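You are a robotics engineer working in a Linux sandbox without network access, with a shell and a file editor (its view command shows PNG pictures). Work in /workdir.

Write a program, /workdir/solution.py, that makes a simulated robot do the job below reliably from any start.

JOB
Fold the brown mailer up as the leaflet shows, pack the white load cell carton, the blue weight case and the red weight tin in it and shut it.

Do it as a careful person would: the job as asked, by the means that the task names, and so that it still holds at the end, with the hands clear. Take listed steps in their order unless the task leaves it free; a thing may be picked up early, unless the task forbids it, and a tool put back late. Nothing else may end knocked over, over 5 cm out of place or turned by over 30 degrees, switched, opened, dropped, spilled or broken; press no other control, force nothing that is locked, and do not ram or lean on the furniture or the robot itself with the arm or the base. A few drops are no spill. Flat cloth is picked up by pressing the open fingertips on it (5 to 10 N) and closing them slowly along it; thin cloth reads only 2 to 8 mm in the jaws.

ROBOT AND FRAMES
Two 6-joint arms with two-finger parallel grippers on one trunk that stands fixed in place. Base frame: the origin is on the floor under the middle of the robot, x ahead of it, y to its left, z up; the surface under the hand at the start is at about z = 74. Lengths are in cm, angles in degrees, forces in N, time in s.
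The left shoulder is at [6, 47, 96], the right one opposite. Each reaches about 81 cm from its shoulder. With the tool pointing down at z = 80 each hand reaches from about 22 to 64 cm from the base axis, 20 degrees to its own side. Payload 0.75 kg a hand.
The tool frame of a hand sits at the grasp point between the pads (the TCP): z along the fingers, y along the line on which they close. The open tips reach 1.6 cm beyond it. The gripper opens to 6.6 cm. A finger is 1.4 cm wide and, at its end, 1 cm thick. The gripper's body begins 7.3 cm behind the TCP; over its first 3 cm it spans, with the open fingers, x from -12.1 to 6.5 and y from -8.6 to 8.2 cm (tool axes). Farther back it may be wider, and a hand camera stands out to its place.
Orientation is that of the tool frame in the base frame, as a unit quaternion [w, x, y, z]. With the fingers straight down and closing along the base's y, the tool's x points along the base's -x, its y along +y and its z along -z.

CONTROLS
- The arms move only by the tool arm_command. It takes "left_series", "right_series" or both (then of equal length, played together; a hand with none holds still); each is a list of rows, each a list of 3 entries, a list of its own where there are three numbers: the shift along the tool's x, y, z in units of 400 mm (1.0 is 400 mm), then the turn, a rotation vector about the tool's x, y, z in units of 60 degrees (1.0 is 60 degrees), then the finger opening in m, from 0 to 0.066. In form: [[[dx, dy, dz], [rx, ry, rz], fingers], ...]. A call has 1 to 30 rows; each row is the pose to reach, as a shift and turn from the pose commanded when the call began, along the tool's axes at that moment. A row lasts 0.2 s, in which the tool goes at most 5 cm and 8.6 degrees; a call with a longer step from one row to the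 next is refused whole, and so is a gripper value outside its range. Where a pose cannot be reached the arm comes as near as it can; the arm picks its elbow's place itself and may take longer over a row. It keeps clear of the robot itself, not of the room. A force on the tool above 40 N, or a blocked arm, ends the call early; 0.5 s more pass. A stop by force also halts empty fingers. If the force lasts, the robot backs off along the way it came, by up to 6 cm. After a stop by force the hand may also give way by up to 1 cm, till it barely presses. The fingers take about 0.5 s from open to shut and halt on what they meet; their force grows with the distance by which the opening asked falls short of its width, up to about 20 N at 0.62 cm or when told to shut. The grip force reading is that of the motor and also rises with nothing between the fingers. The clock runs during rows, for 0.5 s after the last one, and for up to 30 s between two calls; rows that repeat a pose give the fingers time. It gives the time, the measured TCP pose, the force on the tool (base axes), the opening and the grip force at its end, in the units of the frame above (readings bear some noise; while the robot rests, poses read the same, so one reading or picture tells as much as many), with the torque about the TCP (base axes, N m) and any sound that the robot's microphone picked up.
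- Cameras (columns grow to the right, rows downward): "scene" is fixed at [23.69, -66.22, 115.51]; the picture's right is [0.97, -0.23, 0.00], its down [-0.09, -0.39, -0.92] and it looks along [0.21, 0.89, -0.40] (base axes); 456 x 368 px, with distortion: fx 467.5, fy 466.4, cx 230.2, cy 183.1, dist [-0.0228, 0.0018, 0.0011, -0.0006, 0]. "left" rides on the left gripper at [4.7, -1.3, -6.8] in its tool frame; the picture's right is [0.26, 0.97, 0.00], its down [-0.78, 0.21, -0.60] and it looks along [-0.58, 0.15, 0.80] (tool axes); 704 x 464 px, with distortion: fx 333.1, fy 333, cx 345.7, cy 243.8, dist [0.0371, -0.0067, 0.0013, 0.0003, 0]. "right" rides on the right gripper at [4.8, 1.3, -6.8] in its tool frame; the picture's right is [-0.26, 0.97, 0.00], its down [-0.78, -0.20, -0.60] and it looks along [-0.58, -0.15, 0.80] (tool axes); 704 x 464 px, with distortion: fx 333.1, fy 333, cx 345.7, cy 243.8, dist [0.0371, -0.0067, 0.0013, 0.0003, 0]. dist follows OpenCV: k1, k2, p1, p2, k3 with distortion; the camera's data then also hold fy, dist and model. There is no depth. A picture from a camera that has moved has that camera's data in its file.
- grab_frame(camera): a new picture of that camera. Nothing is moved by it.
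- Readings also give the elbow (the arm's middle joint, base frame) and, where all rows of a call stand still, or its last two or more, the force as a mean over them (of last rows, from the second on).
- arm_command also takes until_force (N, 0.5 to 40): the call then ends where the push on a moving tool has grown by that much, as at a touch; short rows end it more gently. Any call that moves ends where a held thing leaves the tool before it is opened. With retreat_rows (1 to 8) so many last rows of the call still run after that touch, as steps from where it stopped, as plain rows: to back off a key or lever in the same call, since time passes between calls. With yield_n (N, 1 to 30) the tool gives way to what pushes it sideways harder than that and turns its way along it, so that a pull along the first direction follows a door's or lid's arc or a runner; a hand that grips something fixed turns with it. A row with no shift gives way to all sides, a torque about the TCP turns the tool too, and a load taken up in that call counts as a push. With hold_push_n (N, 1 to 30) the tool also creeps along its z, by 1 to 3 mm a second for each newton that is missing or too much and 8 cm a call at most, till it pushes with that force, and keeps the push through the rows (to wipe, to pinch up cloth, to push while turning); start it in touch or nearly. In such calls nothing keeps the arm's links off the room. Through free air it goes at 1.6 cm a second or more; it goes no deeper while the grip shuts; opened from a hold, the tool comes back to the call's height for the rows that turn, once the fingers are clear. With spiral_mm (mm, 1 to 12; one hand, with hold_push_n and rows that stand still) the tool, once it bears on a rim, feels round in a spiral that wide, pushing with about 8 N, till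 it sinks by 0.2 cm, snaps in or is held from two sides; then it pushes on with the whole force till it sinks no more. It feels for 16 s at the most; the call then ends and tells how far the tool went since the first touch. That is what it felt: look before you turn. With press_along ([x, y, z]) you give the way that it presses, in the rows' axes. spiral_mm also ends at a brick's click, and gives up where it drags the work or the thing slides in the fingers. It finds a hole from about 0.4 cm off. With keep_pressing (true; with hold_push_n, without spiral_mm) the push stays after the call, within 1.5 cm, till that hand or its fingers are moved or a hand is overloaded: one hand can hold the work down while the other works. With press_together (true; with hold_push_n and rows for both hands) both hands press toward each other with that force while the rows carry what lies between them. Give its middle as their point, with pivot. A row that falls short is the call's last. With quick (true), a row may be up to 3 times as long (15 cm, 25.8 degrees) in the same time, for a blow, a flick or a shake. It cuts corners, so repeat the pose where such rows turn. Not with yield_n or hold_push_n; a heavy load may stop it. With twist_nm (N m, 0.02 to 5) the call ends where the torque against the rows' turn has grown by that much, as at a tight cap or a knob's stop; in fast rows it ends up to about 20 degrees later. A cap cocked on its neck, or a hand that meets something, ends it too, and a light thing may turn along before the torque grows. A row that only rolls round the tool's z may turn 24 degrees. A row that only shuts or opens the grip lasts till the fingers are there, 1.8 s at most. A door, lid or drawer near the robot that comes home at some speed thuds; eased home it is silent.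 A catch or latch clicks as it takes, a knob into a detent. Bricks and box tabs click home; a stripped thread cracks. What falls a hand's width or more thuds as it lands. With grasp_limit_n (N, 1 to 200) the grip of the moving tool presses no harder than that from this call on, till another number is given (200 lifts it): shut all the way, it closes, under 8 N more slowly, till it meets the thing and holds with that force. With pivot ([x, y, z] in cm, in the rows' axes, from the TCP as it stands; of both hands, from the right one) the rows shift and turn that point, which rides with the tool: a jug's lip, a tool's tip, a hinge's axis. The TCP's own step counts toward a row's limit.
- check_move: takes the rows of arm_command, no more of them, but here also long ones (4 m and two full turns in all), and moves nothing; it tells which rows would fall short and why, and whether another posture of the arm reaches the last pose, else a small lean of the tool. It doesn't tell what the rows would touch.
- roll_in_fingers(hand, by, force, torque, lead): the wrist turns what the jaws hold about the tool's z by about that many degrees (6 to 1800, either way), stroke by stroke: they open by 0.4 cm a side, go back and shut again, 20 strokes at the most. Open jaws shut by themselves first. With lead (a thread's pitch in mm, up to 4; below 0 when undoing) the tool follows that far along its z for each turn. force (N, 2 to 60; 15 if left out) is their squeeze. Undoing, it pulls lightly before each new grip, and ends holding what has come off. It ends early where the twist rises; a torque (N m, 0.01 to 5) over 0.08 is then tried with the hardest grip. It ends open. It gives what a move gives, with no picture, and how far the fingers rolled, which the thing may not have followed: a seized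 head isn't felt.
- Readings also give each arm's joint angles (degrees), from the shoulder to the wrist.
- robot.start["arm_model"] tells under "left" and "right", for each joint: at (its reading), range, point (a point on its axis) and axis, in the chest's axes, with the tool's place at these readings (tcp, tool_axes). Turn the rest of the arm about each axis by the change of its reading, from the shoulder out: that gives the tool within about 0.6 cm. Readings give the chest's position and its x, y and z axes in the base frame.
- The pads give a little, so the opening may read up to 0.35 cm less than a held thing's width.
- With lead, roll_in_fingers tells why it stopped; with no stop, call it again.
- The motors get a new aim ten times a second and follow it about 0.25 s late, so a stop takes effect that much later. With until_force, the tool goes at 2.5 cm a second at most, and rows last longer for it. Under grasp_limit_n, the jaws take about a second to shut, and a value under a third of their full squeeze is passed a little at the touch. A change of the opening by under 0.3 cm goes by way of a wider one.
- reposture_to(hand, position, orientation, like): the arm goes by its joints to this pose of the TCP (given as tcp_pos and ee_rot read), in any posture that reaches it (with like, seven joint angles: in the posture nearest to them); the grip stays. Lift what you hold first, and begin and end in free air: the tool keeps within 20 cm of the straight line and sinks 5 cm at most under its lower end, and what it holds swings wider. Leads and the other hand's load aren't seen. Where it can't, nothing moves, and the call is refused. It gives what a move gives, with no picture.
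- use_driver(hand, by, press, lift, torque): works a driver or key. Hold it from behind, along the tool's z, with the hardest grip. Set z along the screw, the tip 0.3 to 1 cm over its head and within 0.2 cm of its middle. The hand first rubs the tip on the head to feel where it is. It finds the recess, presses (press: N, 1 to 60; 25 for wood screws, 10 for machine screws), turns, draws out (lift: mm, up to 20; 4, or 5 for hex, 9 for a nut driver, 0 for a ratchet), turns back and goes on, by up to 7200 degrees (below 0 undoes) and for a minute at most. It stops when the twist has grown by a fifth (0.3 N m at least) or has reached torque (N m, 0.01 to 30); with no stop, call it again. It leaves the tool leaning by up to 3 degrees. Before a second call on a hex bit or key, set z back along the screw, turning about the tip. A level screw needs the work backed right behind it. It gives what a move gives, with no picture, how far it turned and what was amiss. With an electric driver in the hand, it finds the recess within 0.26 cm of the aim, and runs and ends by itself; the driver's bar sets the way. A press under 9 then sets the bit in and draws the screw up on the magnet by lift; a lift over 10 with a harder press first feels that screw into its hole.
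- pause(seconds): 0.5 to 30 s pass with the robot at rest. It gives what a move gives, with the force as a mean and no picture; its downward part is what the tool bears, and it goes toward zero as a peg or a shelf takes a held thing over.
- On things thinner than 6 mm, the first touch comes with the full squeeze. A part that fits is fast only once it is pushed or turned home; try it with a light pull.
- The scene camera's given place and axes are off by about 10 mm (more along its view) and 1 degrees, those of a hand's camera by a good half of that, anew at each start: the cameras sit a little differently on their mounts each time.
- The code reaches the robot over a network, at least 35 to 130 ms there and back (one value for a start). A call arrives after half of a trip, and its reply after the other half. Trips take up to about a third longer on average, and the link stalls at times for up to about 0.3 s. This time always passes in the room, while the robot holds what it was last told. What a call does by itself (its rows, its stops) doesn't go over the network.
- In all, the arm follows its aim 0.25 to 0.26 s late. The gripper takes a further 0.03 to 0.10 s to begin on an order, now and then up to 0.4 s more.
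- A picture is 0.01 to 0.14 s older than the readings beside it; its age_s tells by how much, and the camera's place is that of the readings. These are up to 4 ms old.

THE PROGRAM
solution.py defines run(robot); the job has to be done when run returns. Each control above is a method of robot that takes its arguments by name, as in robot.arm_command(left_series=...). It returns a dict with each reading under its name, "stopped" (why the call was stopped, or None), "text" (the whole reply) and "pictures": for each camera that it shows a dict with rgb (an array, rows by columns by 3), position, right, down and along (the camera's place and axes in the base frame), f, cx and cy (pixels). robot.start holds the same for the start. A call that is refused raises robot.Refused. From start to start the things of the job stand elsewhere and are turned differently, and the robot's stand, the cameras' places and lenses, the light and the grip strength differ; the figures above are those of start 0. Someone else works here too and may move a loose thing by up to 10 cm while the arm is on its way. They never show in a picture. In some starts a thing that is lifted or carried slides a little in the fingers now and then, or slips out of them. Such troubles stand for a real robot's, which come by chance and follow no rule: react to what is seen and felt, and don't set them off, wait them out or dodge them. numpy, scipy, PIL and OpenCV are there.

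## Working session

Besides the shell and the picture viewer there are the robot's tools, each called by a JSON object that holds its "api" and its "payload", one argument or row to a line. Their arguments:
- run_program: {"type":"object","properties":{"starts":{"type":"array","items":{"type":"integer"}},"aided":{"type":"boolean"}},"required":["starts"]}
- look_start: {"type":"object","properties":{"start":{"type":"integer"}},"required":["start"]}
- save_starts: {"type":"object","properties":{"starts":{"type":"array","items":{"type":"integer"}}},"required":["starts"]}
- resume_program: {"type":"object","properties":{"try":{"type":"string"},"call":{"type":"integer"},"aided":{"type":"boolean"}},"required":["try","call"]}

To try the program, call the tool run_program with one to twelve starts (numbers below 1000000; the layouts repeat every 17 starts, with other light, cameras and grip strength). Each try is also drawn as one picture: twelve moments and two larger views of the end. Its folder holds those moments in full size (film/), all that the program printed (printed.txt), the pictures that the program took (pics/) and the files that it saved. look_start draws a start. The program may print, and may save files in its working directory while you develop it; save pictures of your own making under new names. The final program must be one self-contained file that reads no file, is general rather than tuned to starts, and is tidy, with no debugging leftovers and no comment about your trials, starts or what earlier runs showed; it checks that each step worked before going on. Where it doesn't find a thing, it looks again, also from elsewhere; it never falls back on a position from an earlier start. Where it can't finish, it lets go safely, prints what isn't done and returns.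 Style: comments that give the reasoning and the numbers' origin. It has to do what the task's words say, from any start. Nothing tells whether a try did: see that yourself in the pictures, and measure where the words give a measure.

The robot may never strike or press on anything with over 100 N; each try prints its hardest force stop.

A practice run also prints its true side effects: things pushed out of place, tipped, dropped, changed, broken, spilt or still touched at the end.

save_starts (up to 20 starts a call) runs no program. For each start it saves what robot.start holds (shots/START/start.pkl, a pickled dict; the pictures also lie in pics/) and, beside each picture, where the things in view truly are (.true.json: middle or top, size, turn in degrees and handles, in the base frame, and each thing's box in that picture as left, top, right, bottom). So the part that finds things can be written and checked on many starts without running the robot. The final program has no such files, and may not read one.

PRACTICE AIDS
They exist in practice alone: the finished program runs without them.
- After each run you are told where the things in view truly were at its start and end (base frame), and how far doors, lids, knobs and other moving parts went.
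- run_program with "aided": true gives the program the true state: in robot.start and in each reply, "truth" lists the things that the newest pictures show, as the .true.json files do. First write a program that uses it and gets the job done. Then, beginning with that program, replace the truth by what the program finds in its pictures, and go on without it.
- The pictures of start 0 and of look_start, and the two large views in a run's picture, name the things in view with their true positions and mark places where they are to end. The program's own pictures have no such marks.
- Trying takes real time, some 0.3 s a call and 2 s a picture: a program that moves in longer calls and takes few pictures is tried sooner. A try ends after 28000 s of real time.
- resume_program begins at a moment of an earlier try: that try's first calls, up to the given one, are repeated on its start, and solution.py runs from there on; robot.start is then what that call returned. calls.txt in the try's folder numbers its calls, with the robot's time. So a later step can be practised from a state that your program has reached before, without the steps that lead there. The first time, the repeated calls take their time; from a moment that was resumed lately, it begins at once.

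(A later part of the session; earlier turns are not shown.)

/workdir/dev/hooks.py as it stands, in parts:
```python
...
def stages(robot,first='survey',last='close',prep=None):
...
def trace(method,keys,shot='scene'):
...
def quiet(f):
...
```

```bash
cd /workdir; cat src/90_job.py src/30_mailer.py; cat dev/b.sh dev/sl.sh; ls dev
```

```text
# ---------------------------------------------------------------------------------------------- the job

class Job(Closer):
    """The steps in the leaflet's order, each tried until the pictures show that it worked."""

    @property
    def seen(self):
        """Whether the mailer has been looked at since it was last worked on."""
        return self.outcomes == [{}]

    def pursue(self, aim, done, action, check, tries=4):
        """Act and check until done() holds; after a snag the hands draw back first."""
        for _ in range(tries):
            if done():
                return
            for part in (action, check):
                try:
                    part()
                except Snag as snag:
                    print(f'While trying to {aim}: {snag}.')
                    self.draw_back()
        if not done():
            raise GiveUp(f'could not {aim}')

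    def fold(self, aim, limits, action, *also):
        """Pursue a step that is done when the creases have been seen at these angles at least."""
        self.pursue(aim, lambda: self.seen and all(self.mailer.angles[name] >= least for name, least in limits.items()),
                    lambda: self.seen and action(), lambda: self.look(*also), 6)

    def draw_back(self):
        """Let go of the card and leave it the way the fingers point, which is the way they came.

        A hand lower than a side flap is long may have one leaning on it, so it leaves before the holding hand does.
        """
        for hand in sorted(HANDS, key=lambda hand: bool(self.held) and self.held.hand == hand):
            for _ in range(3):
                try:
                    if self.aim(hand)[2, 3] < TABLE + 12.5 or self.space(hand).clearance(self.arm[hand].q)[0] < 2:
                        self.jaws(hand, self.width(hand) + 1.2 * (self.width(hand) > 0.08))
                        self.move(hand, shift(0, 0, 3) @ self.aim(hand) @ shift(0, 0, -4), pace=1)
                except Snag:
                    self.arm[hand].bias *= 0
        self.held = None

    def give_up(self):
        self.draw_back()
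        for hand in HANDS:
            try:
                self.stand_by(hand)
            except Snag:
                self.draw_back()

    def lies_at(self, place, distance, angle):
        return np.less(gap(self.mailer.pose, flat_pose(*place)), (distance, angle)).all()

    def swept(self):
        """Points of the table that the blank and the fingers will pass over."""
        now, swing = self.mailer.place, wrap(-self.mailer.place[2])
        pivot = apply(flat_pose(*WORK), BLANK_CENTRE) + TURNING_ROOM
        turning = [np.r_[(pivot - turn(EZ * heading) @ BLANK_CENTRE)[:2], heading]
                   for heading in now[2] + np.linspace(0, swing, 14)]
        rim = np.vstack([PANEL_POINTS[name] for name in PANELS])[::3]
        standing = rim[rim[:, 0] < 11.5]  # the lid is in the air by the time the blank is at FOLD
        fingers = cover(np.array([(-2.5, -23), (2.5, -23), (2.5, 23), (-2.5, 23)]), [0])
        return np.vstack([apply(flat_pose(*place), rim) for place in [now, *steps(now, turning[0], 12), *turning, WORK]]
                         + [apply(flat_pose(*place), standing) for place in steps(WORK, FOLD, 3)]
                         + [apply(flat_pose(*FOLD), fingers), apply(flat_pose(*PACK), rim[abs(rim).max(1) < 12])])

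    def make_room(self):
        """Move the items that are in the blank's way, or will be out of reach once the lid stands in the air."""
        def aside(item):
            return (item.place is not None and barred.query(item.points()[:, :2])[0].min() > 1
                    and (item in moved or self.packing_room(item, item.pose()[None])[0] > 0.3))

        def park(item):
            self.park(item, swept)
            moved.append(item)

        swept, moved = self.swept(), []
        barred = cKDTree(swept[:, :2])
        for item in self.items:
            self.pursue(f'find the {item.name}', lambda: item.place is not None, lambda: None, lambda: self.find(item), 2)
        self.stand_by(*HANDS)
        for item in self.items:
            self.pursue(f'move the {item.name} aside', lambda: aside(item),
                        lambda: item.place is not None and park(item), lambda: self.find(item), 5)

    def place_blank(self):
        self.pursue('slide the blank into place', lambda: self.lies_at(WORK, 1, 3.5), lambda: self.tow(WORK), self.look, 12)

    def back_wall(self):
        def action():
            if self.mailer.angles['back'] < 25:
                self.place_blank()
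                self.fold('lift the wing', {'left wing': 28}, self.lift_wing, 'left wing')
            self.raise_back()
        self.fold('raise the back wall', {'back': 72}, action, 'back', 'lid')

    def front_wall(self):
        self.fold('raise the front wall', {'front': 72}, self.raise_front, 'front')

    def ears(self):
        for name in EAR_PUSHES:
            self.fold(f'fold in the {name}', {name: 65}, lambda: self.fold_ear(name))

    def sides(self):
        for hand in ('right', 'left'):
            self.fold(f'lock the {hand} wall', {f'{hand} outer': 75, f'{hand} inner': 70}, lambda: self.roll_side(hand))
            self.mailer.angles.update(LOCKED_WALL[hand])
            if self.heard.count('click') < 2:
                self.press_ridge(hand)
            self.slack.update(dict.fromkeys(LOCKED_WALL[hand], 0.5))

    def place_box(self, place=PACK):
        self.pursue('move the box', lambda: self.lies_at(place, 1.4, 5), lambda: self.drag(place), lambda: self.look('lid'))

    def pack_all(self):
        """An item that will not be set right is left close to a wall in the end: the flap can nudge it aside."""
        for item in self.items:
            def check():
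                self.find(item)
                self.look()
            slacks = iter((0, 0, 0, 0.2, 0.4, 0.6, 0.6, 0.6))
            self.pursue(f'pack the {item.name}', lambda: self.packed(item, next(slacks)),
                        lambda: item.place is not None and self.pack(item), check, 7)

    def lid_flaps(self):
        self.place_box()
        self.look('lid', 'tuck')
        self.fold('crease the tuck flap', {'tuck': 60}, self.crease_tuck, 'tuck', 'lid', 'right wing')
        self.fold('crease the right wing', {'right wing': 60}, lambda: self.crease_wing('right'), 'lid', *WINGS)
        self.fold('crease the left wing', {'left wing': 60}, lambda: self.crease_wing('left'), 'lid', 'left wing')

    def wings(self):
        self.fold('stand the lid up', {'lid': -12}, self.raise_lid, 'lid', *WINGS)
        self.place_box(SHUT)
        self.fold('get the wings into the box', {'lid': 36}, self.lower_wings, 'lid', 'tuck')

    def close(self):
        """The last degrees of the lid hide between the walls, so they are felt; that it stays down is seen."""
        def action():
            felt[:] = [self.press_lid() if self.mailer.angles['lid'] > 74 else self.shut()]

        felt = [False]
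        self.pursue('shut the lid', lambda: felt[0] and self.seen and self.mailer.angles['lid'] > 79,
                    lambda: self.seen and action(), lambda: self.look('lid'), 7)
        self.stand_by(*HANDS)

    def begin(self):
        self.pursue('find the flat blank', lambda: len(self.sightings) > 7, self.survey, lambda: None, 3)

    def regauge(self):
        """Calibrate again on the blank where it now lies, since that is where the fine work is done."""
        before = len(self.sightings)
        self.pursue('calibrate the arms', lambda: len(self.sightings) > before + 3, lambda: self.gauge(4), lambda: None, 3)


def run(robot):
    job = Job(robot)
    stages = [('find the blank', job.begin), ('clear the table', job.make_room), ('place the blank', job.place_blank),
              ('calibrate', job.regauge), ('raise the back wall', job.back_wall), ('raise the front wall', job.front_wall),
              ('fold the ears in', job.ears), ('lock the side walls', job.sides), ('move the box', job.place_box),
              ('pack the three things', job.pack_all), ("crease the lid's flaps", job.lid_flaps),
              ('get the wings in', job.wings), ('shut the lid', job.close)]
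    for k, (_, stage) in enumerate(stages):
        try:
            stage()
        except (GiveUp, Snag) as reason:
            job.give_up()
            print(f'Stopped: {reason}. Not done: {", ".join(name for name, _ in stages[k:])}.')
            return
    print('The mailer is folded, packed and shut.')


# ---------------------------------------------------------------------------------------------- the mailer

# The mailer's frame lies on the table under the middle of its floor, with X towards the lid and Y to the
# left. Panels are given as they lie in the flat blank; the sizes are the blank's own, measured in pictures.
CARD = 0.3
Panel = namedtuple('Panel', 'parent hinge axis outline')


def blank_panels():
    def mirrored(half):
        return half + [(x, -y) for x, y in half[::-1]]

    ear = [(5.9, 8.5), (5.9, 13.2), (6.3, 13.65), (9.6, 13.65), (11.0, 11.05), (11.15, 8.5)]
    table = {  # name: parent, a point on the crease, the way outward from it, outline
        'base': (None, (0, 0), (1, 0), mirrored([(-5.65, 8.82), (5.65, 8.82)])),
        'front': ('base', (-5.65, 0), (-1, 0), mirrored([(-5.65, 8.5), (-11.35, 8.5)])),
        'back': ('base', (5.65, 0), (1, 0), mirrored([(5.65, 8.5), (11.42, 8.5)])),
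        'lid': ('back', (11.42, 0), (1, 0), mirrored([(11.42, 7.7), (22.35, 7.7)])),
        'tuck': ('lid', (22.35, 0), (1, 0),
                 mirrored([(22.35, 7.25), (25.3, 7.25), (26.2, 7.07), (26.93, 6.58), (27.42, 5.85), (27.6, 4.95)]))}
    for hand in HANDS:
        for name, (parent, y, outline) in {
                'front ear': ('front', 8.5, [(-x, y) for x, y in ear]),
                'back ear': ('back', 8.5, ear),
                'outer': ('base', 8.82, [(-5.78, 8.82), (-5.78, 14.65), (5.78, 14.65), (5.78, 8.82)]),
                'top': (hand + ' outer', 14.65, [(-5.35, 14.65), (-5.35, 15.3), (5.35, 15.3), (5.35, 14.65)]),
                'inner': (hand + ' top', 15.3, [(-5.35, 15.3), (-5.05, 20.78), (5.05, 20.78), (5.35, 15.3)]),
                'wing': ('lid', 7.7, [(11.7, 7.7), (11.75, 8.35), (12.1, 9.1), (12.7, 10.05), (14.2, 11.3),
                                      (16.25, 12.55), (20.0, 12.55), (21.75, 7.7)])}.items():
            s = SIDE[hand]
            table[f'{hand} {name}'] = (parent, (0, s * y), (0, s), [(a, s * b) for a, b in outline])
    return {name: Panel(parent, vec(*hinge, CARD / 2), np.cross(vec(*outward, 0), EZ), np.array(outline, float))
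            for name, (parent, hinge, outward, outline) in table.items()}


PANELS = blank_panels()
CREASES = list(PANELS)[1:]
BLANK_CENTRE = vec(5.3, 0, 0)  # of its area; no corner lies more than 23.2 from it


def frames(angles):
    """For each panel, the pose that takes its points from the flat blank to the mailer folded so."""
    result = {'base': np.eye(4)}
    for name in CREASES:
        parent, hinge, axis, _ = PANELS[name]
        R = turn(axis * angles.get(name, 0))
        result[name] = result[parent] @ pose(hinge - R @ hinge, R)
    return result


def along_outline(outline, spacing):
    """Points round a polygon, and the direction of the edge at each."""
    points, directions = [], []
    for a, b in zip(outline, np.roll(outline, -1, 0)):
        count = max(1, round(np.linalg.norm(b - a) / spacing))
        points += [a + (b - a) * (k + 0.5) / count for k in range(count)]
        directions += [unit(b - a)] * count
    return np.array(points), np.array(directions)


def cover(outline, heights, spacing=0.8):
    """Points spread over a polygon at each of the heights."""
    grid = itertools.product(*[np.arange(low, high, spacing) for low, high in zip(outline.min(0), outline.max(0))])
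    inside = [p for p in grid if cv2.pointPolygonTest(outline.astype(np.float32), p, False) > 0]
    points = np.vstack([outline, along_outline(outline, spacing)[0], *inside])
    return np.vstack([np.c_[points, np.full(len(points), z)] for z in heights])


PANEL_POINTS = {name: cover(panel.outline, [CARD / 2]) for name, panel in PANELS.items()}


class Mailer:
    """Where the mailer is believed to be, and how far each crease is folded (inward counts up)."""

    def __init__(self, place):
        self.place = vec(*place)
        self.angles = dict.fromkeys(CREASES, 0.0)

    @property
    def state(self):
        return np.r_[self.place, list(self.angles.values())]

    @state.setter
    def state(self, values):
        self.place, self.angles = values[:3], dict(zip(CREASES, values[3:]))

    def guess(self, changes):
        return np.r_[self.place, list({**self.angles, **changes}.values())]

    @property
    def pose(self):
        return flat_pose(*self.place)

    def at(self, p, R=np.eye(3)):
        return self.pose @ pose(p, R)

    def frames(self, changes=None):
        """The panels' poses in the base frame, with some creases at other angles if wanted."""
        M = self.pose
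        return {name: M @ F for name, F in frames({**self.angles, **(changes or {})}).items()}

    def points(self, changes=None):
        return np.vstack([apply(F, PANEL_POINTS[name]) for name, F in self.frames(changes).items()])
#!/bin/bash
# usage: b.sh [ckpt.pkl ...] < script      (dev build: src + hooks + script)
cd /workdir
{ cat src/[0-9]*.py; echo "STATES=["; for f in "$@"; do echo "'$(base64 -w0 $f)',"; done; echo "]"; cat dev/hooks.py; cat; } > solution.py
python -c "import ast;ast.parse(open('solution.py').read())"
for f in "$@"; do python -c "import pickle,numpy;print('$f resume at',pickle.load(open('$f','rb'))['n'])"; done
true
#!/bin/bash
python3 - "$1" <<'P'
import sys,re
for l in open('/workdir/runs/'+sys.argv[1]+'/log.txt'):
    l=re.sub(r' +',' ',l.rstrip())
    m=re.search(r'\w ([rl]) \[',l)
    if m and 'dM' in l:
        h=m.group(1).upper(); head,tail=l.rsplit('] ',1)
        l=head.replace('[ ','[')+'] '+' '.join(t[1:].replace('outer','o').replace('inner','i').replace('top','t') for t in sorted(tail.split()[1:],key=lambda t:'oti'.index(t[1])) if t[0]==h)
    print(l[:150])
P
b.sh
base.py
cal4.pkl
cal_004_start4.pkl
cal_045_start10.pkl
cal_045_start14.pkl
cal_045_start3.pkl
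carve.py
clr.py
collect.py
core0.py
core1.py
cr.py
ed.py
ends.py
exp1.py
exp2.py
exp_common.py
fing.py
fing2.py
fit4.pkl
flat0.py
geo.py
hooks.py
kitc.py
lag.py
lay.py
lay17.py
lg.sh
lid2.py
lid3.py
lidtest.py
m.py
maps.py
mk.sh
mont.py
off.py
old_60_job.py
rect.py
selfc.py
sl.sh
steps.py
sw.py
t1.py
t2.py
t3.py
t4.py
t5.py
t6.py
t7.py
t8.py
t9.py
tmp.pkl
top.py
tv.py
vt.py
```

```bash
cd /workdir; cat src/20_arm.py; cat dev/hooks.py
```

```text
# ---------------------------------------------------------------------------------------------- the arms

# Link lengths and the upper arm's 11.3 degree crank are those of arm_model; the tips are 1.6 past the TCP.
TIP = 1.6
UPPER_ARM, FOREARM, HAND_LENGTH, CRANK = 30.58, 30.0, 19.97 + TIP, 11.3
# The joints' ranges, narrowed where the elbow or the wrist comes straight and the posture could flip.
JOINT_LOW = vec(-175, -104, 20, -175, 10, -175)
JOINT_HIGH = vec(175, 70, 178, 175, 126, 175)
JOINT_STIFFNESS = vec(43, 265, 227, 10, 37, 10)  # N m per radian
JOINT_SAG = vec(0, 0.16, 0.11, 0.5, 0.3, 0)  # degrees per N m of the arm's own weight
JOINT_PLAY = vec(0.09, 0.2, 0.42, 0.2, 0.2, 0.2)  # degrees that friction holds a joint back
# Where the cameras are said to ride on the hands, in the tips' frame; the true mounts are calibrated.
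MOUNT = {'left': pose((4.74, -1.27, -8.36), turn((-31.14, -23.97, 72.4))),
         'right': pose((4.74, 1.27, -8.36), turn((-25.67, -33.35, 100.79)))}

Links = namedtuple('Links', 'origins axes tip')
Row = namedtuple('Row', 'pose grip load', defaults=(None,))


def links(hand, q):
    """The joints' origins and axes and the tips' pose, for one set of joint angles or a stack of them."""
    a = np.radians(np.moveaxis(np.asarray(q, float), -1, 0))[..., None]
    out = np.cos(a[0]) * EX + np.sin(a[0]) * EY
    up = np.broadcast_to(EZ, out.shape)
    across = np.cross(up, out)
    rise = math.radians(90 - CRANK) - a[1]
    slope = rise + math.radians(CRANK) - a[2]
    fore = out * np.cos(slope) + up * np.sin(slope)
    shoulder = np.broadcast_to(vec(6, 47 * SIDE[hand], 96), out.shape)
    elbow = shoulder + UPPER_ARM * (out * np.cos(rise) + up * np.sin(rise))
    wrist = elbow + FOREARM * fore
    pitch = across * np.cos(a[3]) + np.cross(fore, across) * np.sin(a[3])
    z = fore * np.cos(a[4]) + np.cross(pitch, fore) * np.sin(a[4])
    y = pitch * np.cos(a[5]) + np.cross(z, pitch) * np.sin(a[5])
    tip = np.zeros(out.shape[:-1] + (4, 4))
    tip[..., :3, :] = np.stack([np.cross(y, z), y, z, wrist + HAND_LENGTH * z], -1)
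    tip[..., 3, 3] = 1
    return Links(np.stack([shoulder, shoulder, elbow, wrist, wrist, wrist], -2),
                 np.stack([up, across, across, fore, pitch, z], -2), tip)


def solve(hand, T):
    """The joint angles, elbow up and wrist bent, for one pose or a stack of them."""
    def angle(a, b, axis):
        return np.arctan2((np.cross(a, b) * axis).sum(-1), (a * b).sum(-1))

    z = T[..., :3, 2]
    d = T[..., :3, 3] - HAND_LENGTH * z - vec(6, 47 * SIDE[hand], 96)
    reach = np.linalg.norm(d, axis=-1)
    out = unit(d * vec(1, 1, 0))
    rise = np.arcsin(d[..., 2] / reach) + np.arccos(
        np.clip((UPPER_ARM ** 2 + reach ** 2 - FOREARM ** 2) / (2 * UPPER_ARM * reach), -1, 1))
    fore = unit(d - UPPER_ARM * (out * np.cos(rise)[..., None] + EZ * np.sin(rise)[..., None]))
    slope = np.arctan2(fore[..., 2], (fore * out).sum(-1))
    pitch = unit(np.cross(fore, z))
    q = np.stack([np.arctan2(d[..., 1], d[..., 0]), -rise, rise - slope, angle(np.cross(EZ, out), pitch, fore),
                  angle(fore, z, pitch), angle(pitch, T[..., :3, 1], z)], -1)
    return np.degrees(q) + vec(0, 90 - CRANK, CRANK, 0, 0, 0)


def joint_margin(q):
    return np.minimum(q - JOINT_LOW, JOINT_HIGH - q).min(-1)


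def joint_torques(L, point, force):
    return (np.cross(point - L.origins, force) * L.axes).sum(-1) / 100


class Arm:
    """One arm: what has been learnt about its errors, and where it was last sent."""

    def __init__(self, hand, reading):
        self.hand = hand
        self.offset, self.base = np.zeros(6), np.eye(4)  # how far the readings lie from the truth
        self.mount, self.gains = MOUNT[hand], None  # its camera's place and white balance
        self.way = np.zeros(6)  # the side from which friction holds each joint back, -1 to 1
        self.bias = np.zeros(6)  # the part of the joints' lag that the model misses
        self.command, self.q, self.grip = reading, solve(hand, reading), 6.6

    def joints(self, T):
        """The joint readings at which the tips truly are at T."""
        return solve(self.hand, inv(self.base) @ T) - self.offset

    def place(self, q):
        return self.base @ links(self.hand, q + self.offset).tip

    @property
    def aim(self):
        return self.place(self.q)

    def lead(self, q, load=None):
        """The pose to command so that the soft joints come to rest at q while the tips exert load."""
        self.way = np.clip(self.way + (q - self.q) / 0.1, -1, 1)
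        self.q = q
        L = links(self.hand, q)
        # The upper arm, the forearm and the hand weigh about 8 N each.
        centres = [(L.origins[1] + L.origins[2]) / 2, (L.origins[2] + L.origins[3]) / 2,
                   apply(L.tip, (-1.5, 0, 9.5 - HAND_LENGTH))]
        weight = sum(joint_torques(L, centre, -8 * EZ) * (np.arange(6) < carriers)
                     for centre, carriers in zip(centres, (2, 3, 6)))
        play = JOINT_PLAY + vec(0, 0.09, 0, 0, 0, 0) * abs(weight)
        ahead = play * self.way - JOINT_SAG * weight - self.bias
        if load is not None:
            torque = joint_torques(L, L.tip[:3, 3], load[:3])
            if len(load) == 6:
                torque = torque + L.axes @ load[3:] / 100
            ahead = ahead + np.degrees(torque / JOINT_STIFFNESS)
        return links(self.hand, q + ahead).tip


class Hands:
    """Moves the two hands through true poses in the base frame."""

    def __init__(self, robot):
        self.robot, self.reply, self.heard = robot, robot.start, ''
        self.arm = {hand: Arm(hand, self.reading(hand)) for hand in HANDS}
        self.unsure = set(HANDS)  # hands whose commanded pose is known only roughly

    def reading(self, hand):
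        w, x, y, z = self.reply[hand + '_ee_rot']
        return pose(self.reply[hand + '_tcp_pos'], Rotation.from_quat([x, y, z, w]).as_matrix()) @ shift(0, 0, TIP)

    def joints(self, hand):
        return solve(hand, self.reading(hand))

    def tip(self, hand):
        return self.arm[hand].place(self.joints(hand))

    def aim(self, hand):
        return self.arm[hand].aim

    def width(self, hand):
        return self.reply[hand + '_gripper_width']

    def call(self, control, **arguments):
        """Use one of the robot's controls, and note its readings and what the microphone heard."""
        try:
            self.reply = getattr(self.robot, control)(**arguments)
        except self.robot.Refused as refusal:
            self.unsure.update(HANDS)
            raise Snag(f'{control} was refused: {refusal}')
        self.heard += ' '.join(line for line in self.reply['text'].split('\n') if line.startswith('heard'))

    def wait(self, seconds):
        self.call('pause', seconds=seconds)

    def anchor(self, hand):
        """Rows count from the commanded pose, which no reading gives; one absolute move makes it known."""
        arm = self.arm[hand]
        T = arm.lead(arm.q)
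        x, y, z, w = Rotation.from_matrix(T[:3, :3]).as_quat()
        try:
            self.call('reposture_to', hand=hand, position=apply(T, (0, 0, -TIP)).tolist(), orientation=[w, x, y, z],
                      like=self.reply[hand + '_joint angles'])
        except Snag:
            return
        arm.command = T
        self.unsure.discard(hand)

    def encode(self, hand, rows):
        """Rows of true poses as rows of arm_command."""
        arm, back, encoded = self.arm[hand], shift(0, 0, -TIP), []
        origin = inv(arm.command @ back)
        for row in rows:
            T = arm.lead(arm.joints(row.pose), row.load)
            distance, angle = gap(arm.command @ back, T @ back)
            # A row may go 5 cm and 8.6 degrees; what is cut off here is made up in the next one.
            arm.command = blend(arm.command, T, 1 / max(1, distance / 4.7, angle / 8.4))
            arm.grip = float(np.clip(row.grip, 0, 6.6))
            step = origin @ arm.command @ back
            encoded.append([(step[:3, 3] / 40).tolist(), (turn_of(step[:3, :3]) / 60).tolist(),
                            min(arm.grip / 100, 0.066)])
        return encoded

    def play(self, series, free=False):
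        """Play rows for one hand or both. Returns False where something left the fingers on the way.

        In free air the joints' remaining lag is learnt at the end; in touch it would be the load's.
        """
        for hand, rows in series.items():
            if joint_margin(self.arm[hand].joints(np.array([row.pose for row in rows])))[1:].min(initial=0) < -4:
                raise Snag(f'the {hand} hand cannot reach that far')
        count = max(len(rows) for rows in series.values())
        for first in range(0, count, 30):
            span = range(first, min(count, first + 30))
            calls = {hand + '_series': self.encode(hand, [rows[min(k, len(rows) - 1)] for k in span])
                     for hand, rows in series.items()}
            self.call('arm_command', **calls)
            lines = self.reply['text'].split('\n')
            trouble = self.reply['stopped'] or next((line for line in lines if 'out of reach' in line), None)
            if trouble:
                # The command is now the pose measured at the stop, and the arm has since sagged below it.
                for hand in series:
                    arm = self.arm[hand]
                    arm.q, arm.way = self.joints(hand), np.zeros(6)
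                    arm.command = arm.lead(arm.q)
                    self.unsure.add(hand)
                if 'left the tool' in trouble:
                    return False
                raise Snag(trouble)
        if free:
            for hand in series:
                self.arm[hand].bias += 0.6 * np.clip(self.joints(hand) - self.arm[hand].q, -1.5, 1.5)
        return True

    def line(self, hand, poses, grip=None, pace=2.0, rest=0, load=None):
        """Rows straight through the poses at pace cm a row, and rest more rows at the last one."""
        grip = self.arm[hand].grip if grip is None else grip
        A, rows = self.aim(hand), []
        for B in poses:
            distance, angle = gap(A, B)
            count = max(1, math.ceil(max(distance / pace, angle / min(6.5, 5 * pace))))
            rows += [Row(blend(A, B, s), grip, load) for s in steps(0, 1, count)]
            A = B
        return rows + rows[-1:] * rest

    def move(self, hand, *poses, grip=None, pace=2.0, rest=0, load=None, free=False):
        return self.play({hand: self.line(hand, poses, grip, pace, rest, load)}, free)

    def jaws(self, hand, grip):
        return self.move(hand, self.aim(hand), grip=grip, rest=3)

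# ======================= DEV HOOKS
import pickle,base64,time,traceback
np.set_printoptions(suppress=True,linewidth=170,precision=2)
CAL={'left':([0.48,-0.1,-0.64-0.25,-1.23,2.44,-0.71],[-0.21,0.14,-0.29,0.53,-0.11,-0.08-0.2]),'right':([0.54,0.63,-0.71-0.12,-1.22,-1.33,1.99],[0.46,-0.11,-0.46,-0.54,0.17,0.27])}
NAMES={'front wall':'front','back wall':'back','lid':'lid','tuck flap':'tuck'}
for _s in HANDS: NAMES.update({_s+' '+a:_s+' '+b for a,b in(('front ear','front ear'),('back ear','back ear'),('outer wall','outer'),('wall top','top'),('inner wall','inner'),('lid wing','wing'))})
SHORT={k:(k if ' ' not in k else k[0].upper()+k.split(' ',1)[1].replace('front ','f').replace('back ','b')) for k in CREASES}
class Spy:
    def __init__(s,r,n=0): s.r=r; s.n=n; s.start=r.start; s.Refused=r.Refused; s.ang={}; s.things={}; s.place=None; s.tilt=0; s.seen=set(); s.upd(r.start); s.pics=0; s.pt=0
    def upd(s,r):
        s.seen=set()
        for t in r.get('truth') or []:
            s.things[t['name']]=t
            if t['name']=='brown mailer': s.place=vec(*t['centre'][:2],wrap(t['yaw']+90)); s.tilt=t['tilt']
            elif 'now' in t and t['name'][13:] in NAMES: s.ang[NAMES[t['name'][13:]]]=t['now']; s.seen.add(NAMES[t['name'][13:]])
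    def __getattr__(s,k):
        def f(**kw):
            s.n+=1; s.pics+=k=='grab_frame'; t=time.time(); r=getattr(s.r,k)(**kw); s.upd(r); s.pt+=(time.time()-t)*(k=='grab_frame')
            extra=[l for l in r['text'].split('\n') if l.strip() and not l.startswith(('time_s','left_','right_','chest','left joints','right joints','picture','taken','stops so far'))]
            if extra: print('   !!',s.n,[e.replace('stopped in ','').replace('the force on the tool passed its limit','FORCE').replace('the held thing left the tool','left')[:54] for e in extra])
            return r
        return f
def say(w,label,h,keys=''):
    r=w.reply; s=w.robot; M=w.mailer.pose
    print(f"{r['time_s']:4.0f} {label:8s}",h[0],(inv(M)@w.tip(h))[:3,3].round(1),'e',(M[:3,:3].T@(w.tip(h)-w.aim(h))[:3,3]).round(1),'F',np.round(r[h+'_force']).astype(int),'g',round(w.width(h),2),round(r[h+'_gripper_force']),'o',np.round(r[OTHER[h]+'_force']).astype(int),'dM',None if s.place is None else (s.place-w.mailer.place).round(1),s.tilt,' '.join(f"{SHORT[k]}{'=' if k in s.seen else '~'}{v:.0f}" for k,v in s.ang.items() if SHORT[k] in keys.split()))
def sync(w):
    w.robot.grab_frame(camera='scene'); w.mailer.place=w.robot.place.copy(); w.mailer.angles.update(w.robot.ang)
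def ckpt(w,name):
    d={k:v for k,v in w.__dict__.items() if k not in('robot','reply')}
    pickle.dump(dict(n=w.robot.n,ang=w.robot.ang,d=pickle.dumps(plain(d))),open(f'ck_{name}.pkl','wb')); print('CKPT',name,w.robot.n,'t',round(w.reply['time_s']),'pics',w.robot.pics,'cpu',round(time.process_time()))
def plain(o):
    if isinstance(o,dict): return {k:plain(v) for k,v in o.items()}
    if isinstance(o,list): return [plain(v) for v in o]
    if type(o).__name__ in('Sighting','Hold'): return ('#',type(o).__name__,tuple(o))
    if type(o).__name__ in('Arm','Mailer','Item','Table'): return ('@',type(o).__name__,plain(o.__dict__))
    return o
def unplain(o):
    if isinstance(o,dict): return {k:unplain(v) for k,v in o.items()}
    if isinstance(o,list): return [unplain(v) for v in o]
    if isinstance(o,tuple) and len(o)==3 and isinstance(o[0],str):
        if o[0]=='#': return globals()[o[1]](*o[2])
        if o[0]=='@': x=object.__new__(globals()[o[1]]); x.__dict__.update(unplain(o[2])); return x
    return o
def resume(cls,robot):
    if not STATES or robot.start['time_s']<1: return cls(Spy(robot))
    st=min((pickle.loads(base64.b64decode(x)) for x in STATES),key=lambda st:sum(abs(unplain(pickle.loads(st['d']))['arm'][h].q-Hands(robot).joints(h)).sum() for h in HANDS)); w=cls(Spy(robot,st['n'])); w.robot.ang={**st['ang'],**w.robot.ang}; w.__dict__.update(unplain(pickle.loads(st['d']))); upgrade(w); return w
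def upgrade(w):
    w.__dict__.setdefault('relayed',[])
    if w.table.mat.shape!=Table().mat.shape:
        t=Table(); n=w.table.mat.shape[1]; t.mat[:,:n]=w.table.mat; t.solid[:,:,:n]=w.table.solid; w.table=t
    for a in w.arm.values(): a.__dict__.setdefault('gains',None)
    for i in w.items: i.packed_by=i.length if i.length<6 else i.width
def items_line(w):
    out=[]
    for it in w.items:
        t=w.robot.things.get(it.name)
        out.append(f"{it.colour} {None if it.place is None else np.round(it.place,1)}"+('' if t is None or it.place is None else f" err{np.round(it.place[:2]-t['centre'][:2],1)}"))
    return ' '.join(out)
_look,_recognise,_touch=Worker.look,recognise,Worker.touch
SHARES=[]; DOUBT=[]
def recognise(m,v,g,s):
    d,sh=_recognise(m,v,g,s); SHARES.append(round(sh,2)); DOUBT[:]=[d]; return d,sh
def look(w,*names):
    SHARES.clear(); moved=set(names)|{k for o in w.outcomes for k in o}; v=_look(w,*names); s=w.robot; m=w.mailer
    bad=[k for k in CREASES if k in moved or (k in s.seen and abs(s.ang[k]-m.angles[k])>6)]
    print(f"  {w.reply['time_s']:4.0f} #{s.n} look",''.join(x.hand[0] for x in v),[float(x) for x in SHARES],DOUBT[0][:3].round(1),m.place.round(1),'' if s.place is None else (m.place-s.place).round(1),' '.join(f"{SHORT[k]} {m.angles[k]:.0f}"+(f"({DOUBT[0][3+CREASES.index(k)]:.0f})" if k in names else '')+(f"/{s.ang[k]:.0f}" if k in s.seen else '') for k in bad)); return v
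def touch(w,h,T,f):
    R=_touch(w,h,T,f); print(f"   touch {h[0]} rise {R[2,3]-T[2,3]:.2f} e",(w.tip(h)-R)[:3,3].round(1),'Fz',round(w.reply[h+'_force'][2])); return R
Worker.look,Worker.touch=look,touch
def draw_table(w,name='map.png'):
    t=w.table; h=np.logical_and.accumulate(t.solid).sum(0); im=np.dstack([h*50,h*50+t.mat*60,h*50]).clip(0,255).astype(np.uint8); im=cv2.resize(im,None,fx=6,fy=6,interpolation=cv2.INTER_NEAREST)
    for P,c in [(w.mailer.points(),(60,140,220))]+[(i.points(),(0,0,255)) for i in w.items if i.place is not None]:
        for p in P: cv2.circle(im,(int((p[1]-t.LOW[1]+.5)*6),int((p[0]-t.LOW[0]+.5)*6)),1,c,-1)
    cv2.line(im,(0,int((t.edge-20)*6)),(2000,int((t.edge-20)*6)),(255,0,0)); cv2.imwrite(name,im[::-1,::-1])
STAGES='survey make_room place_blank regauge back_wall front_wall ears sides place_box pack_all lid_flaps wings close'.split()
_carry=Job.carry
def carry(w,item,hand,grip,target):
    print(f'   carry {item.colour} {hand} lean {grip.lean} skew {grip.skew} w {grip.width}',item.place.round(1),'->',target[:2,3].round(1),round(heading_of(target))); _carry(w,item,hand,grip,target)
Job.carry=carry
_find=Job.find
def find(w,item): _find(w,item); print('   found',items_line(w).split(item.colour)[1][:44])
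Job.find=find
def stages(robot,first='survey',last='close',prep=None):
    w=resume(Job,robot); t=time.time()
    if prep: prep(w)
    try:
        for name in STAGES[STAGES.index(first):STAGES.index(last)+1]:
            getattr(w,name)()
            if name=='survey': print('mailer',w.mailer.place.round(2),len(w.sightings),len(w.rests),'edge',w.table.edge,items_line(w)); draw_table(w)
            ckpt(w,name)
    except Exception: print(traceback.format_exc()[-900:])
    print('real',round(time.time()-t),'pic time',round(w.robot.pt)); return w

def trace(method,keys,shot='scene'):
    "print the state after every play() inside that method"
    f=getattr(Job,method)
    def g(w,*a,**k):
        def play(series,free=False):
            names=[x.name for x in traceback.extract_stack()]
            try: return Hands.play(w,series,free)
            finally:
                if 'fly' not in names and 'touch' not in names:
                    h=list(series)[0]; say(w,[n for n in names[:-1] if n not in('work','move','jaws','rise')][-1][:6],h,keys)
        def look(*n):
            v=Worker.look(w,*n); w.robot.grab_frame(camera=shot); return v
        w.play=play; w.look=look; w.robot.grab_frame(camera=shot)
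        try: return f(w,*a,**k)
        finally: del w.play,w.look
    setattr(Job,method,g)
def load(path):
    st=pickle.load(open(path,'rb')); w=Dry(Fake()); w.__dict__.update(unplain(pickle.loads(st['d']))); upgrade(w); return w

def quiet(f):
    "run(robot) with its prints in log.txt"
    def run(robot):
        import sys; out=sys.stdout; sys.stdout=open('log.txt','w',buffering=1)
        try: f(robot)
        except Exception: print(traceback.format_exc()[-700:])
        sys.stdout=out; print(open('log.txt').read()[-60:])
    return run

def whole(robot):
    "the real run() with checkpoints after each stage"
    w=Job(Spy(robot)); t=time.time()
    try:
        for name in STAGES:
            getattr(w,'begin' if name=='survey' else name)()
            if name=='survey': print('mailer',w.mailer.place.round(2),len(w.sightings),len(w.rests),'edge',w.table.edge,items_line(w)); draw_table(w)
            ckpt(w,name)
        print('ALL DONE')
    except GiveUp as e: print('GIVEUP',e); w.give_up()
    except Exception: print(traceback.format_exc()[-700:])
    print('real',round(time.time()-t))
```

```bash
cd /workdir; sed -n '/CKPT ears/,$p' runs/086_start165/log.txt | cut -c1-170; dev/b.sh runs/086_start165/ck_ears.pkl <<'E'
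trace('roll_side','Router Rtop Rinner Louter Ltop Linner front back Rfear Rbear')
run=quiet(lambda robot: stages(robot,'sides','sides'))
E
```

```text
CKPT ears 350 t 839 pics 56 cpu 104
   touch l rise 0.03 e [ 0.1  0.2 -0.1] Fz 24
   851 #356 look r [0.87] [0.1 0.1 0.2] [40.2  6.6  2.1]  
   touch r rise -0.08 e [-0.1 -0.1 -0. ] Fz 9
While trying to lock the right wall: the right wall does not roll in.
   932 #401 look r [0.85] [0.1 0.1 0.2] [40.4  9.8 -0.6]  Router 50 Rtop 84 Rinner 97
   touch l rise -0.22 e [-0.   0.2 -0.1] Fz 21
   952 #408 look r [0.8] [0.2 0.1 0.2] [40.3  9.9 -0.3]  
   957 #410 look r [0.79] [0.1 0.1 0.2] [40.3  9.9 -0.3]  Router 50(1)
   touch l rise -0.03 e [ 0.1  0.1 -0. ] Fz 22
   970 #416 look r [0.83] [0.1 0.1 0.2] [39.4  8.3  0.2]  
  1015 #439 look r [0.9] [0.1 0.1 0.2] [38.6  4.4 -0.8]  Router 16 Rtop 45 Rinner 48
   touch l rise -0.26 e [-0.1  0.3 -0. ] Fz 20
  1045 #447 look r [0.79] [0.1 0.1 0.2] [38.7  4.4 -0.9]  
   !! 448 ['row 4 (left hand): FORCE at 40 N (the readings are fro']
While trying to lock the right wall: stopped in row 4 (left hand): the force on the tool passed its limit at 40 N (the readings are from after the stop); the commanded po
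  1058 #454 look r [0.86] [0.1 0.1 0.2] [38.8  4.6 -0.9]  
   touch l rise -0.26 e [-0.2  0.3 -0. ] Fz 27
  1072 #462 look r [0.86] [0.1 0.1 0.2] [38.9  4.5 -0.6]  
  1076 #464 look r [0.71] [0.1 0.1 0.2] [39.   4.5 -0.9]  Router 26(2)
   !! 465 ['row 5 (left hand): FORCE at 40 N (the readings are fro']
While trying to lock the right wall: stopped in row 5 (left hand): the force on the tool passed its limit at 40 N (the readings are from after the stop); the commanded po
  1090 #471 look r [0.86] [0.1 0.1 0.2] [39.1  4.5 -0.8]  
   touch l rise -0.23 e [-0.3  0.2 -0. ] Fz 24
  1103 #479 look r [0.91] [0.1 0.1 0.2] [39.   4.6 -0.9]  
  1108 #481 look r [0.84] [0.1 0.1 0.2] [39.1  4.6 -0.9]  Router 22(2)
   !! 482 ['row 3 (left hand): FORCE at 40 N (the readings are fro']
While trying to lock the right wall: stopped in row 3 (left hand): the force on the tool passed its limit at 40 N (the readings are from after the stop); the commanded po
  1123 #488 look r [0.82] [0.1 0.1 0.2] [39.   4.5 -0.8]  
   touch l rise -0.25 e [-0.2  0.3 -0.1] Fz 23
  1136 #496 look r [0.77] [0.1 0.1 0.2] [39.2  4.6 -0.9]  
  1142 #498 look r [0.88] [0.1 0.1 0.2] [39.3  4.6 -1. ]  Router 23(2)
   !! 499 ['row 3 (left hand): FORCE at 40 N (the readings are fro']
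While trying to lock the right wall: stopped in row 3 (left hand): the force on the tool passed its limit at 40 N (the readings are from after the stop); the commanded po
  1156 #505 look r [0.89] [0.1 0.1 0.2] [39.3  4.6 -0.9]  
GIVEUP could not lock the right wall
real 948
runs/086_start165/ck_ears.pkl resume at 350
```

{"api": "resume_program", "payload": {
  "try": "086_start165",
  "call": 350,
  "aided": true
}}

```text
start 165: the program ran to its end; ended at 1462 s after 306 calls; force stops 1, the hardest at 40 N; side effects: none; picture: runs/087_start165/film.png
truly, at the start (base frame, cm): brown mailer middle [35.0, 32.6, 74.1], turned -122.0 degrees; white load cell carton middle [47.3, -9.5, 74.8], turned 36.0 degrees; brown mailer inside top [35.4, 32.4, 74.3], turned -122.0 degrees; blue weight case middle [28.9, -9.1, 74.8], turned 147.0 degrees; red weight tin middle [37.0, 0.9, 74.8], turned -141.0 degrees; blue spacer middle [36.5, -19.0, 74.6], turned -86.0 degrees; brown mailer right lid wing middle [44.2, 15.2, 74.1], turned to 0.0 degrees (shut 90.0, open 0.0); brown mailer left outer wall middle [41.3, 42.5, 74.1], turned to -0.0 degrees (shut 90.0, open 0.0); brown mailer left wall top middle [43.0, 45.3, 74.1], turned to 0.0 degrees (shut 90.0, open 0.0); brown mailer right back ear middle [36.3, 18.8, 74.1], turned to 0.0 degrees (shut 90.0, open 0.0); thumb nut middle [44.0, -19.0, 74.7], turned 0.0 degrees; brown mailer left inner wall middle [44.7, 48.0, 74.1], turned to 0.0 degrees (shut 90.0, open 0.0); brown mailer left front ear middle [33.8, 46.4, 74.1], turned to -0.0 degrees (shut 90.0, open 0.0); brown mailer right inner wall middle [25.4, 17.2, 74.1], turned to 0.0 degrees (shut 90.0, open 0.0); brown mailer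 left back ear middle [48.0, 37.4, 74.1], turned to 0.0 degrees (shut 90.0, open 0.0); brown mailer right wall top middle [27.1, 19.9, 74.1], turned to 0.0 degrees (shut 90.0, open 0.0)
truly, at the end (base frame, cm): brown mailer middle [38.7, 4.3, 74.1], turned -80.0 degrees; white load cell carton middle [56.1, -23.1, 74.8], turned 90.0 degrees; brown mailer inside top [39.1, 4.4, 74.3], turned -80.0 degrees; blue weight case middle [57.3, 41.8, 74.8], turned -120.0 degrees; red weight tin middle [53.3, 52.0, 74.8], turned -93.0 degrees; brown mailer front wall middle [32.9, 3.3, 77.0], turned to 85.8 degrees (shut 90.0, open 0.0); brown mailer left front ear middle [33.7, 12.8, 77.1], turned to 74.0 degrees (shut 90.0, open 0.0); brown mailer left lid wing middle [47.3, 15.8, 83.4], turned to 11.0 degrees (shut 90.0, open 0.0); brown mailer lid middle [49.2, 6.2, 83.1], turned to -50.8 degrees (shut 90.0, open 0.0); brown mailer left back ear middle [40.5, 13.4, 77.1], turned to 87.9 degrees (shut 90.0, open 0.0); brown mailer back wall middle [44.5, 5.4, 77.1], turned to 85.4 degrees (shut 90.0, open 0.0); brown mailer right front ear middle [36.9, -4.7, 77.1], turned to 89.1 degrees (shut 90.0, open 0.0); brown mailer left outer wall middle [36.7, 15.9, 74.2], turned to 0.1 degrees (shut 90.0, open 0.0); brown mailer tuck flap middle [55.7, 7.4, 87.6], turned to -0.0 degrees (shut 90.0, open 0.0); brown mailer right back ear middle [43.6, -3.5, 77.1], turned to 88.1 degrees (shut 90.0, open 0.0); brown mailer right lid wing middle [51.0, -3.5, 83.1], turned to 0.1 degrees (shut 90.0, open 0.0)
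truly, parts that move: brown mailer right lid wing turns from 90 (shut) to 0 (open) degrees: 0 at the start, 0 to 0.4 on the way, 0.1 at the end; brown mailer left outer wall turns from 90 (shut) to 0 (open) degrees: -0 at the start, -0 to 0.4 on the way, 0.1 at the end; brown mailer left wall top turns from 90 (shut) to 0 (open) degrees: 0 at the start, -0.1 to 0.2 on the way, 0 at the end; brown mailer right back ear turns from 90 (shut) to 0 (open) degrees: 0 at the start, -78.8 to 147.3 on the way, 88.1 at the end; brown mailer left inner wall turns from 90 (shut) to 0 (open) degrees: 0 at the start, -0.1 to 0 on the way, -0 at the end; brown mailer left front ear turns from 90 (shut) to 0 (open) degrees: -0 at the start, -8.8 to 154 on the way, 74 at the end; brown mailer right inner wall turns from 90 (shut) to 0 (open) degrees: 0 at the start, 0 to 22.9 on the way, 9.7 at the end; brown mailer left back ear turns from 90 (shut) to 0 (open) degrees: 0 at the start, -78.8 to 148.8 on the way, 87.9 at the end
GiveUp: could not lock the right wall

real 556 pic time 83
```

```bash
cd /workdir; dev/sl.sh 087_start165 | head -150 | cut -c1-140
```

```text
Traceback (most recent call last):
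  File "<stdin>", line 7, in <module>
  File "<stdin>", line 7, in <lambda>
ValueError: substring not found
```

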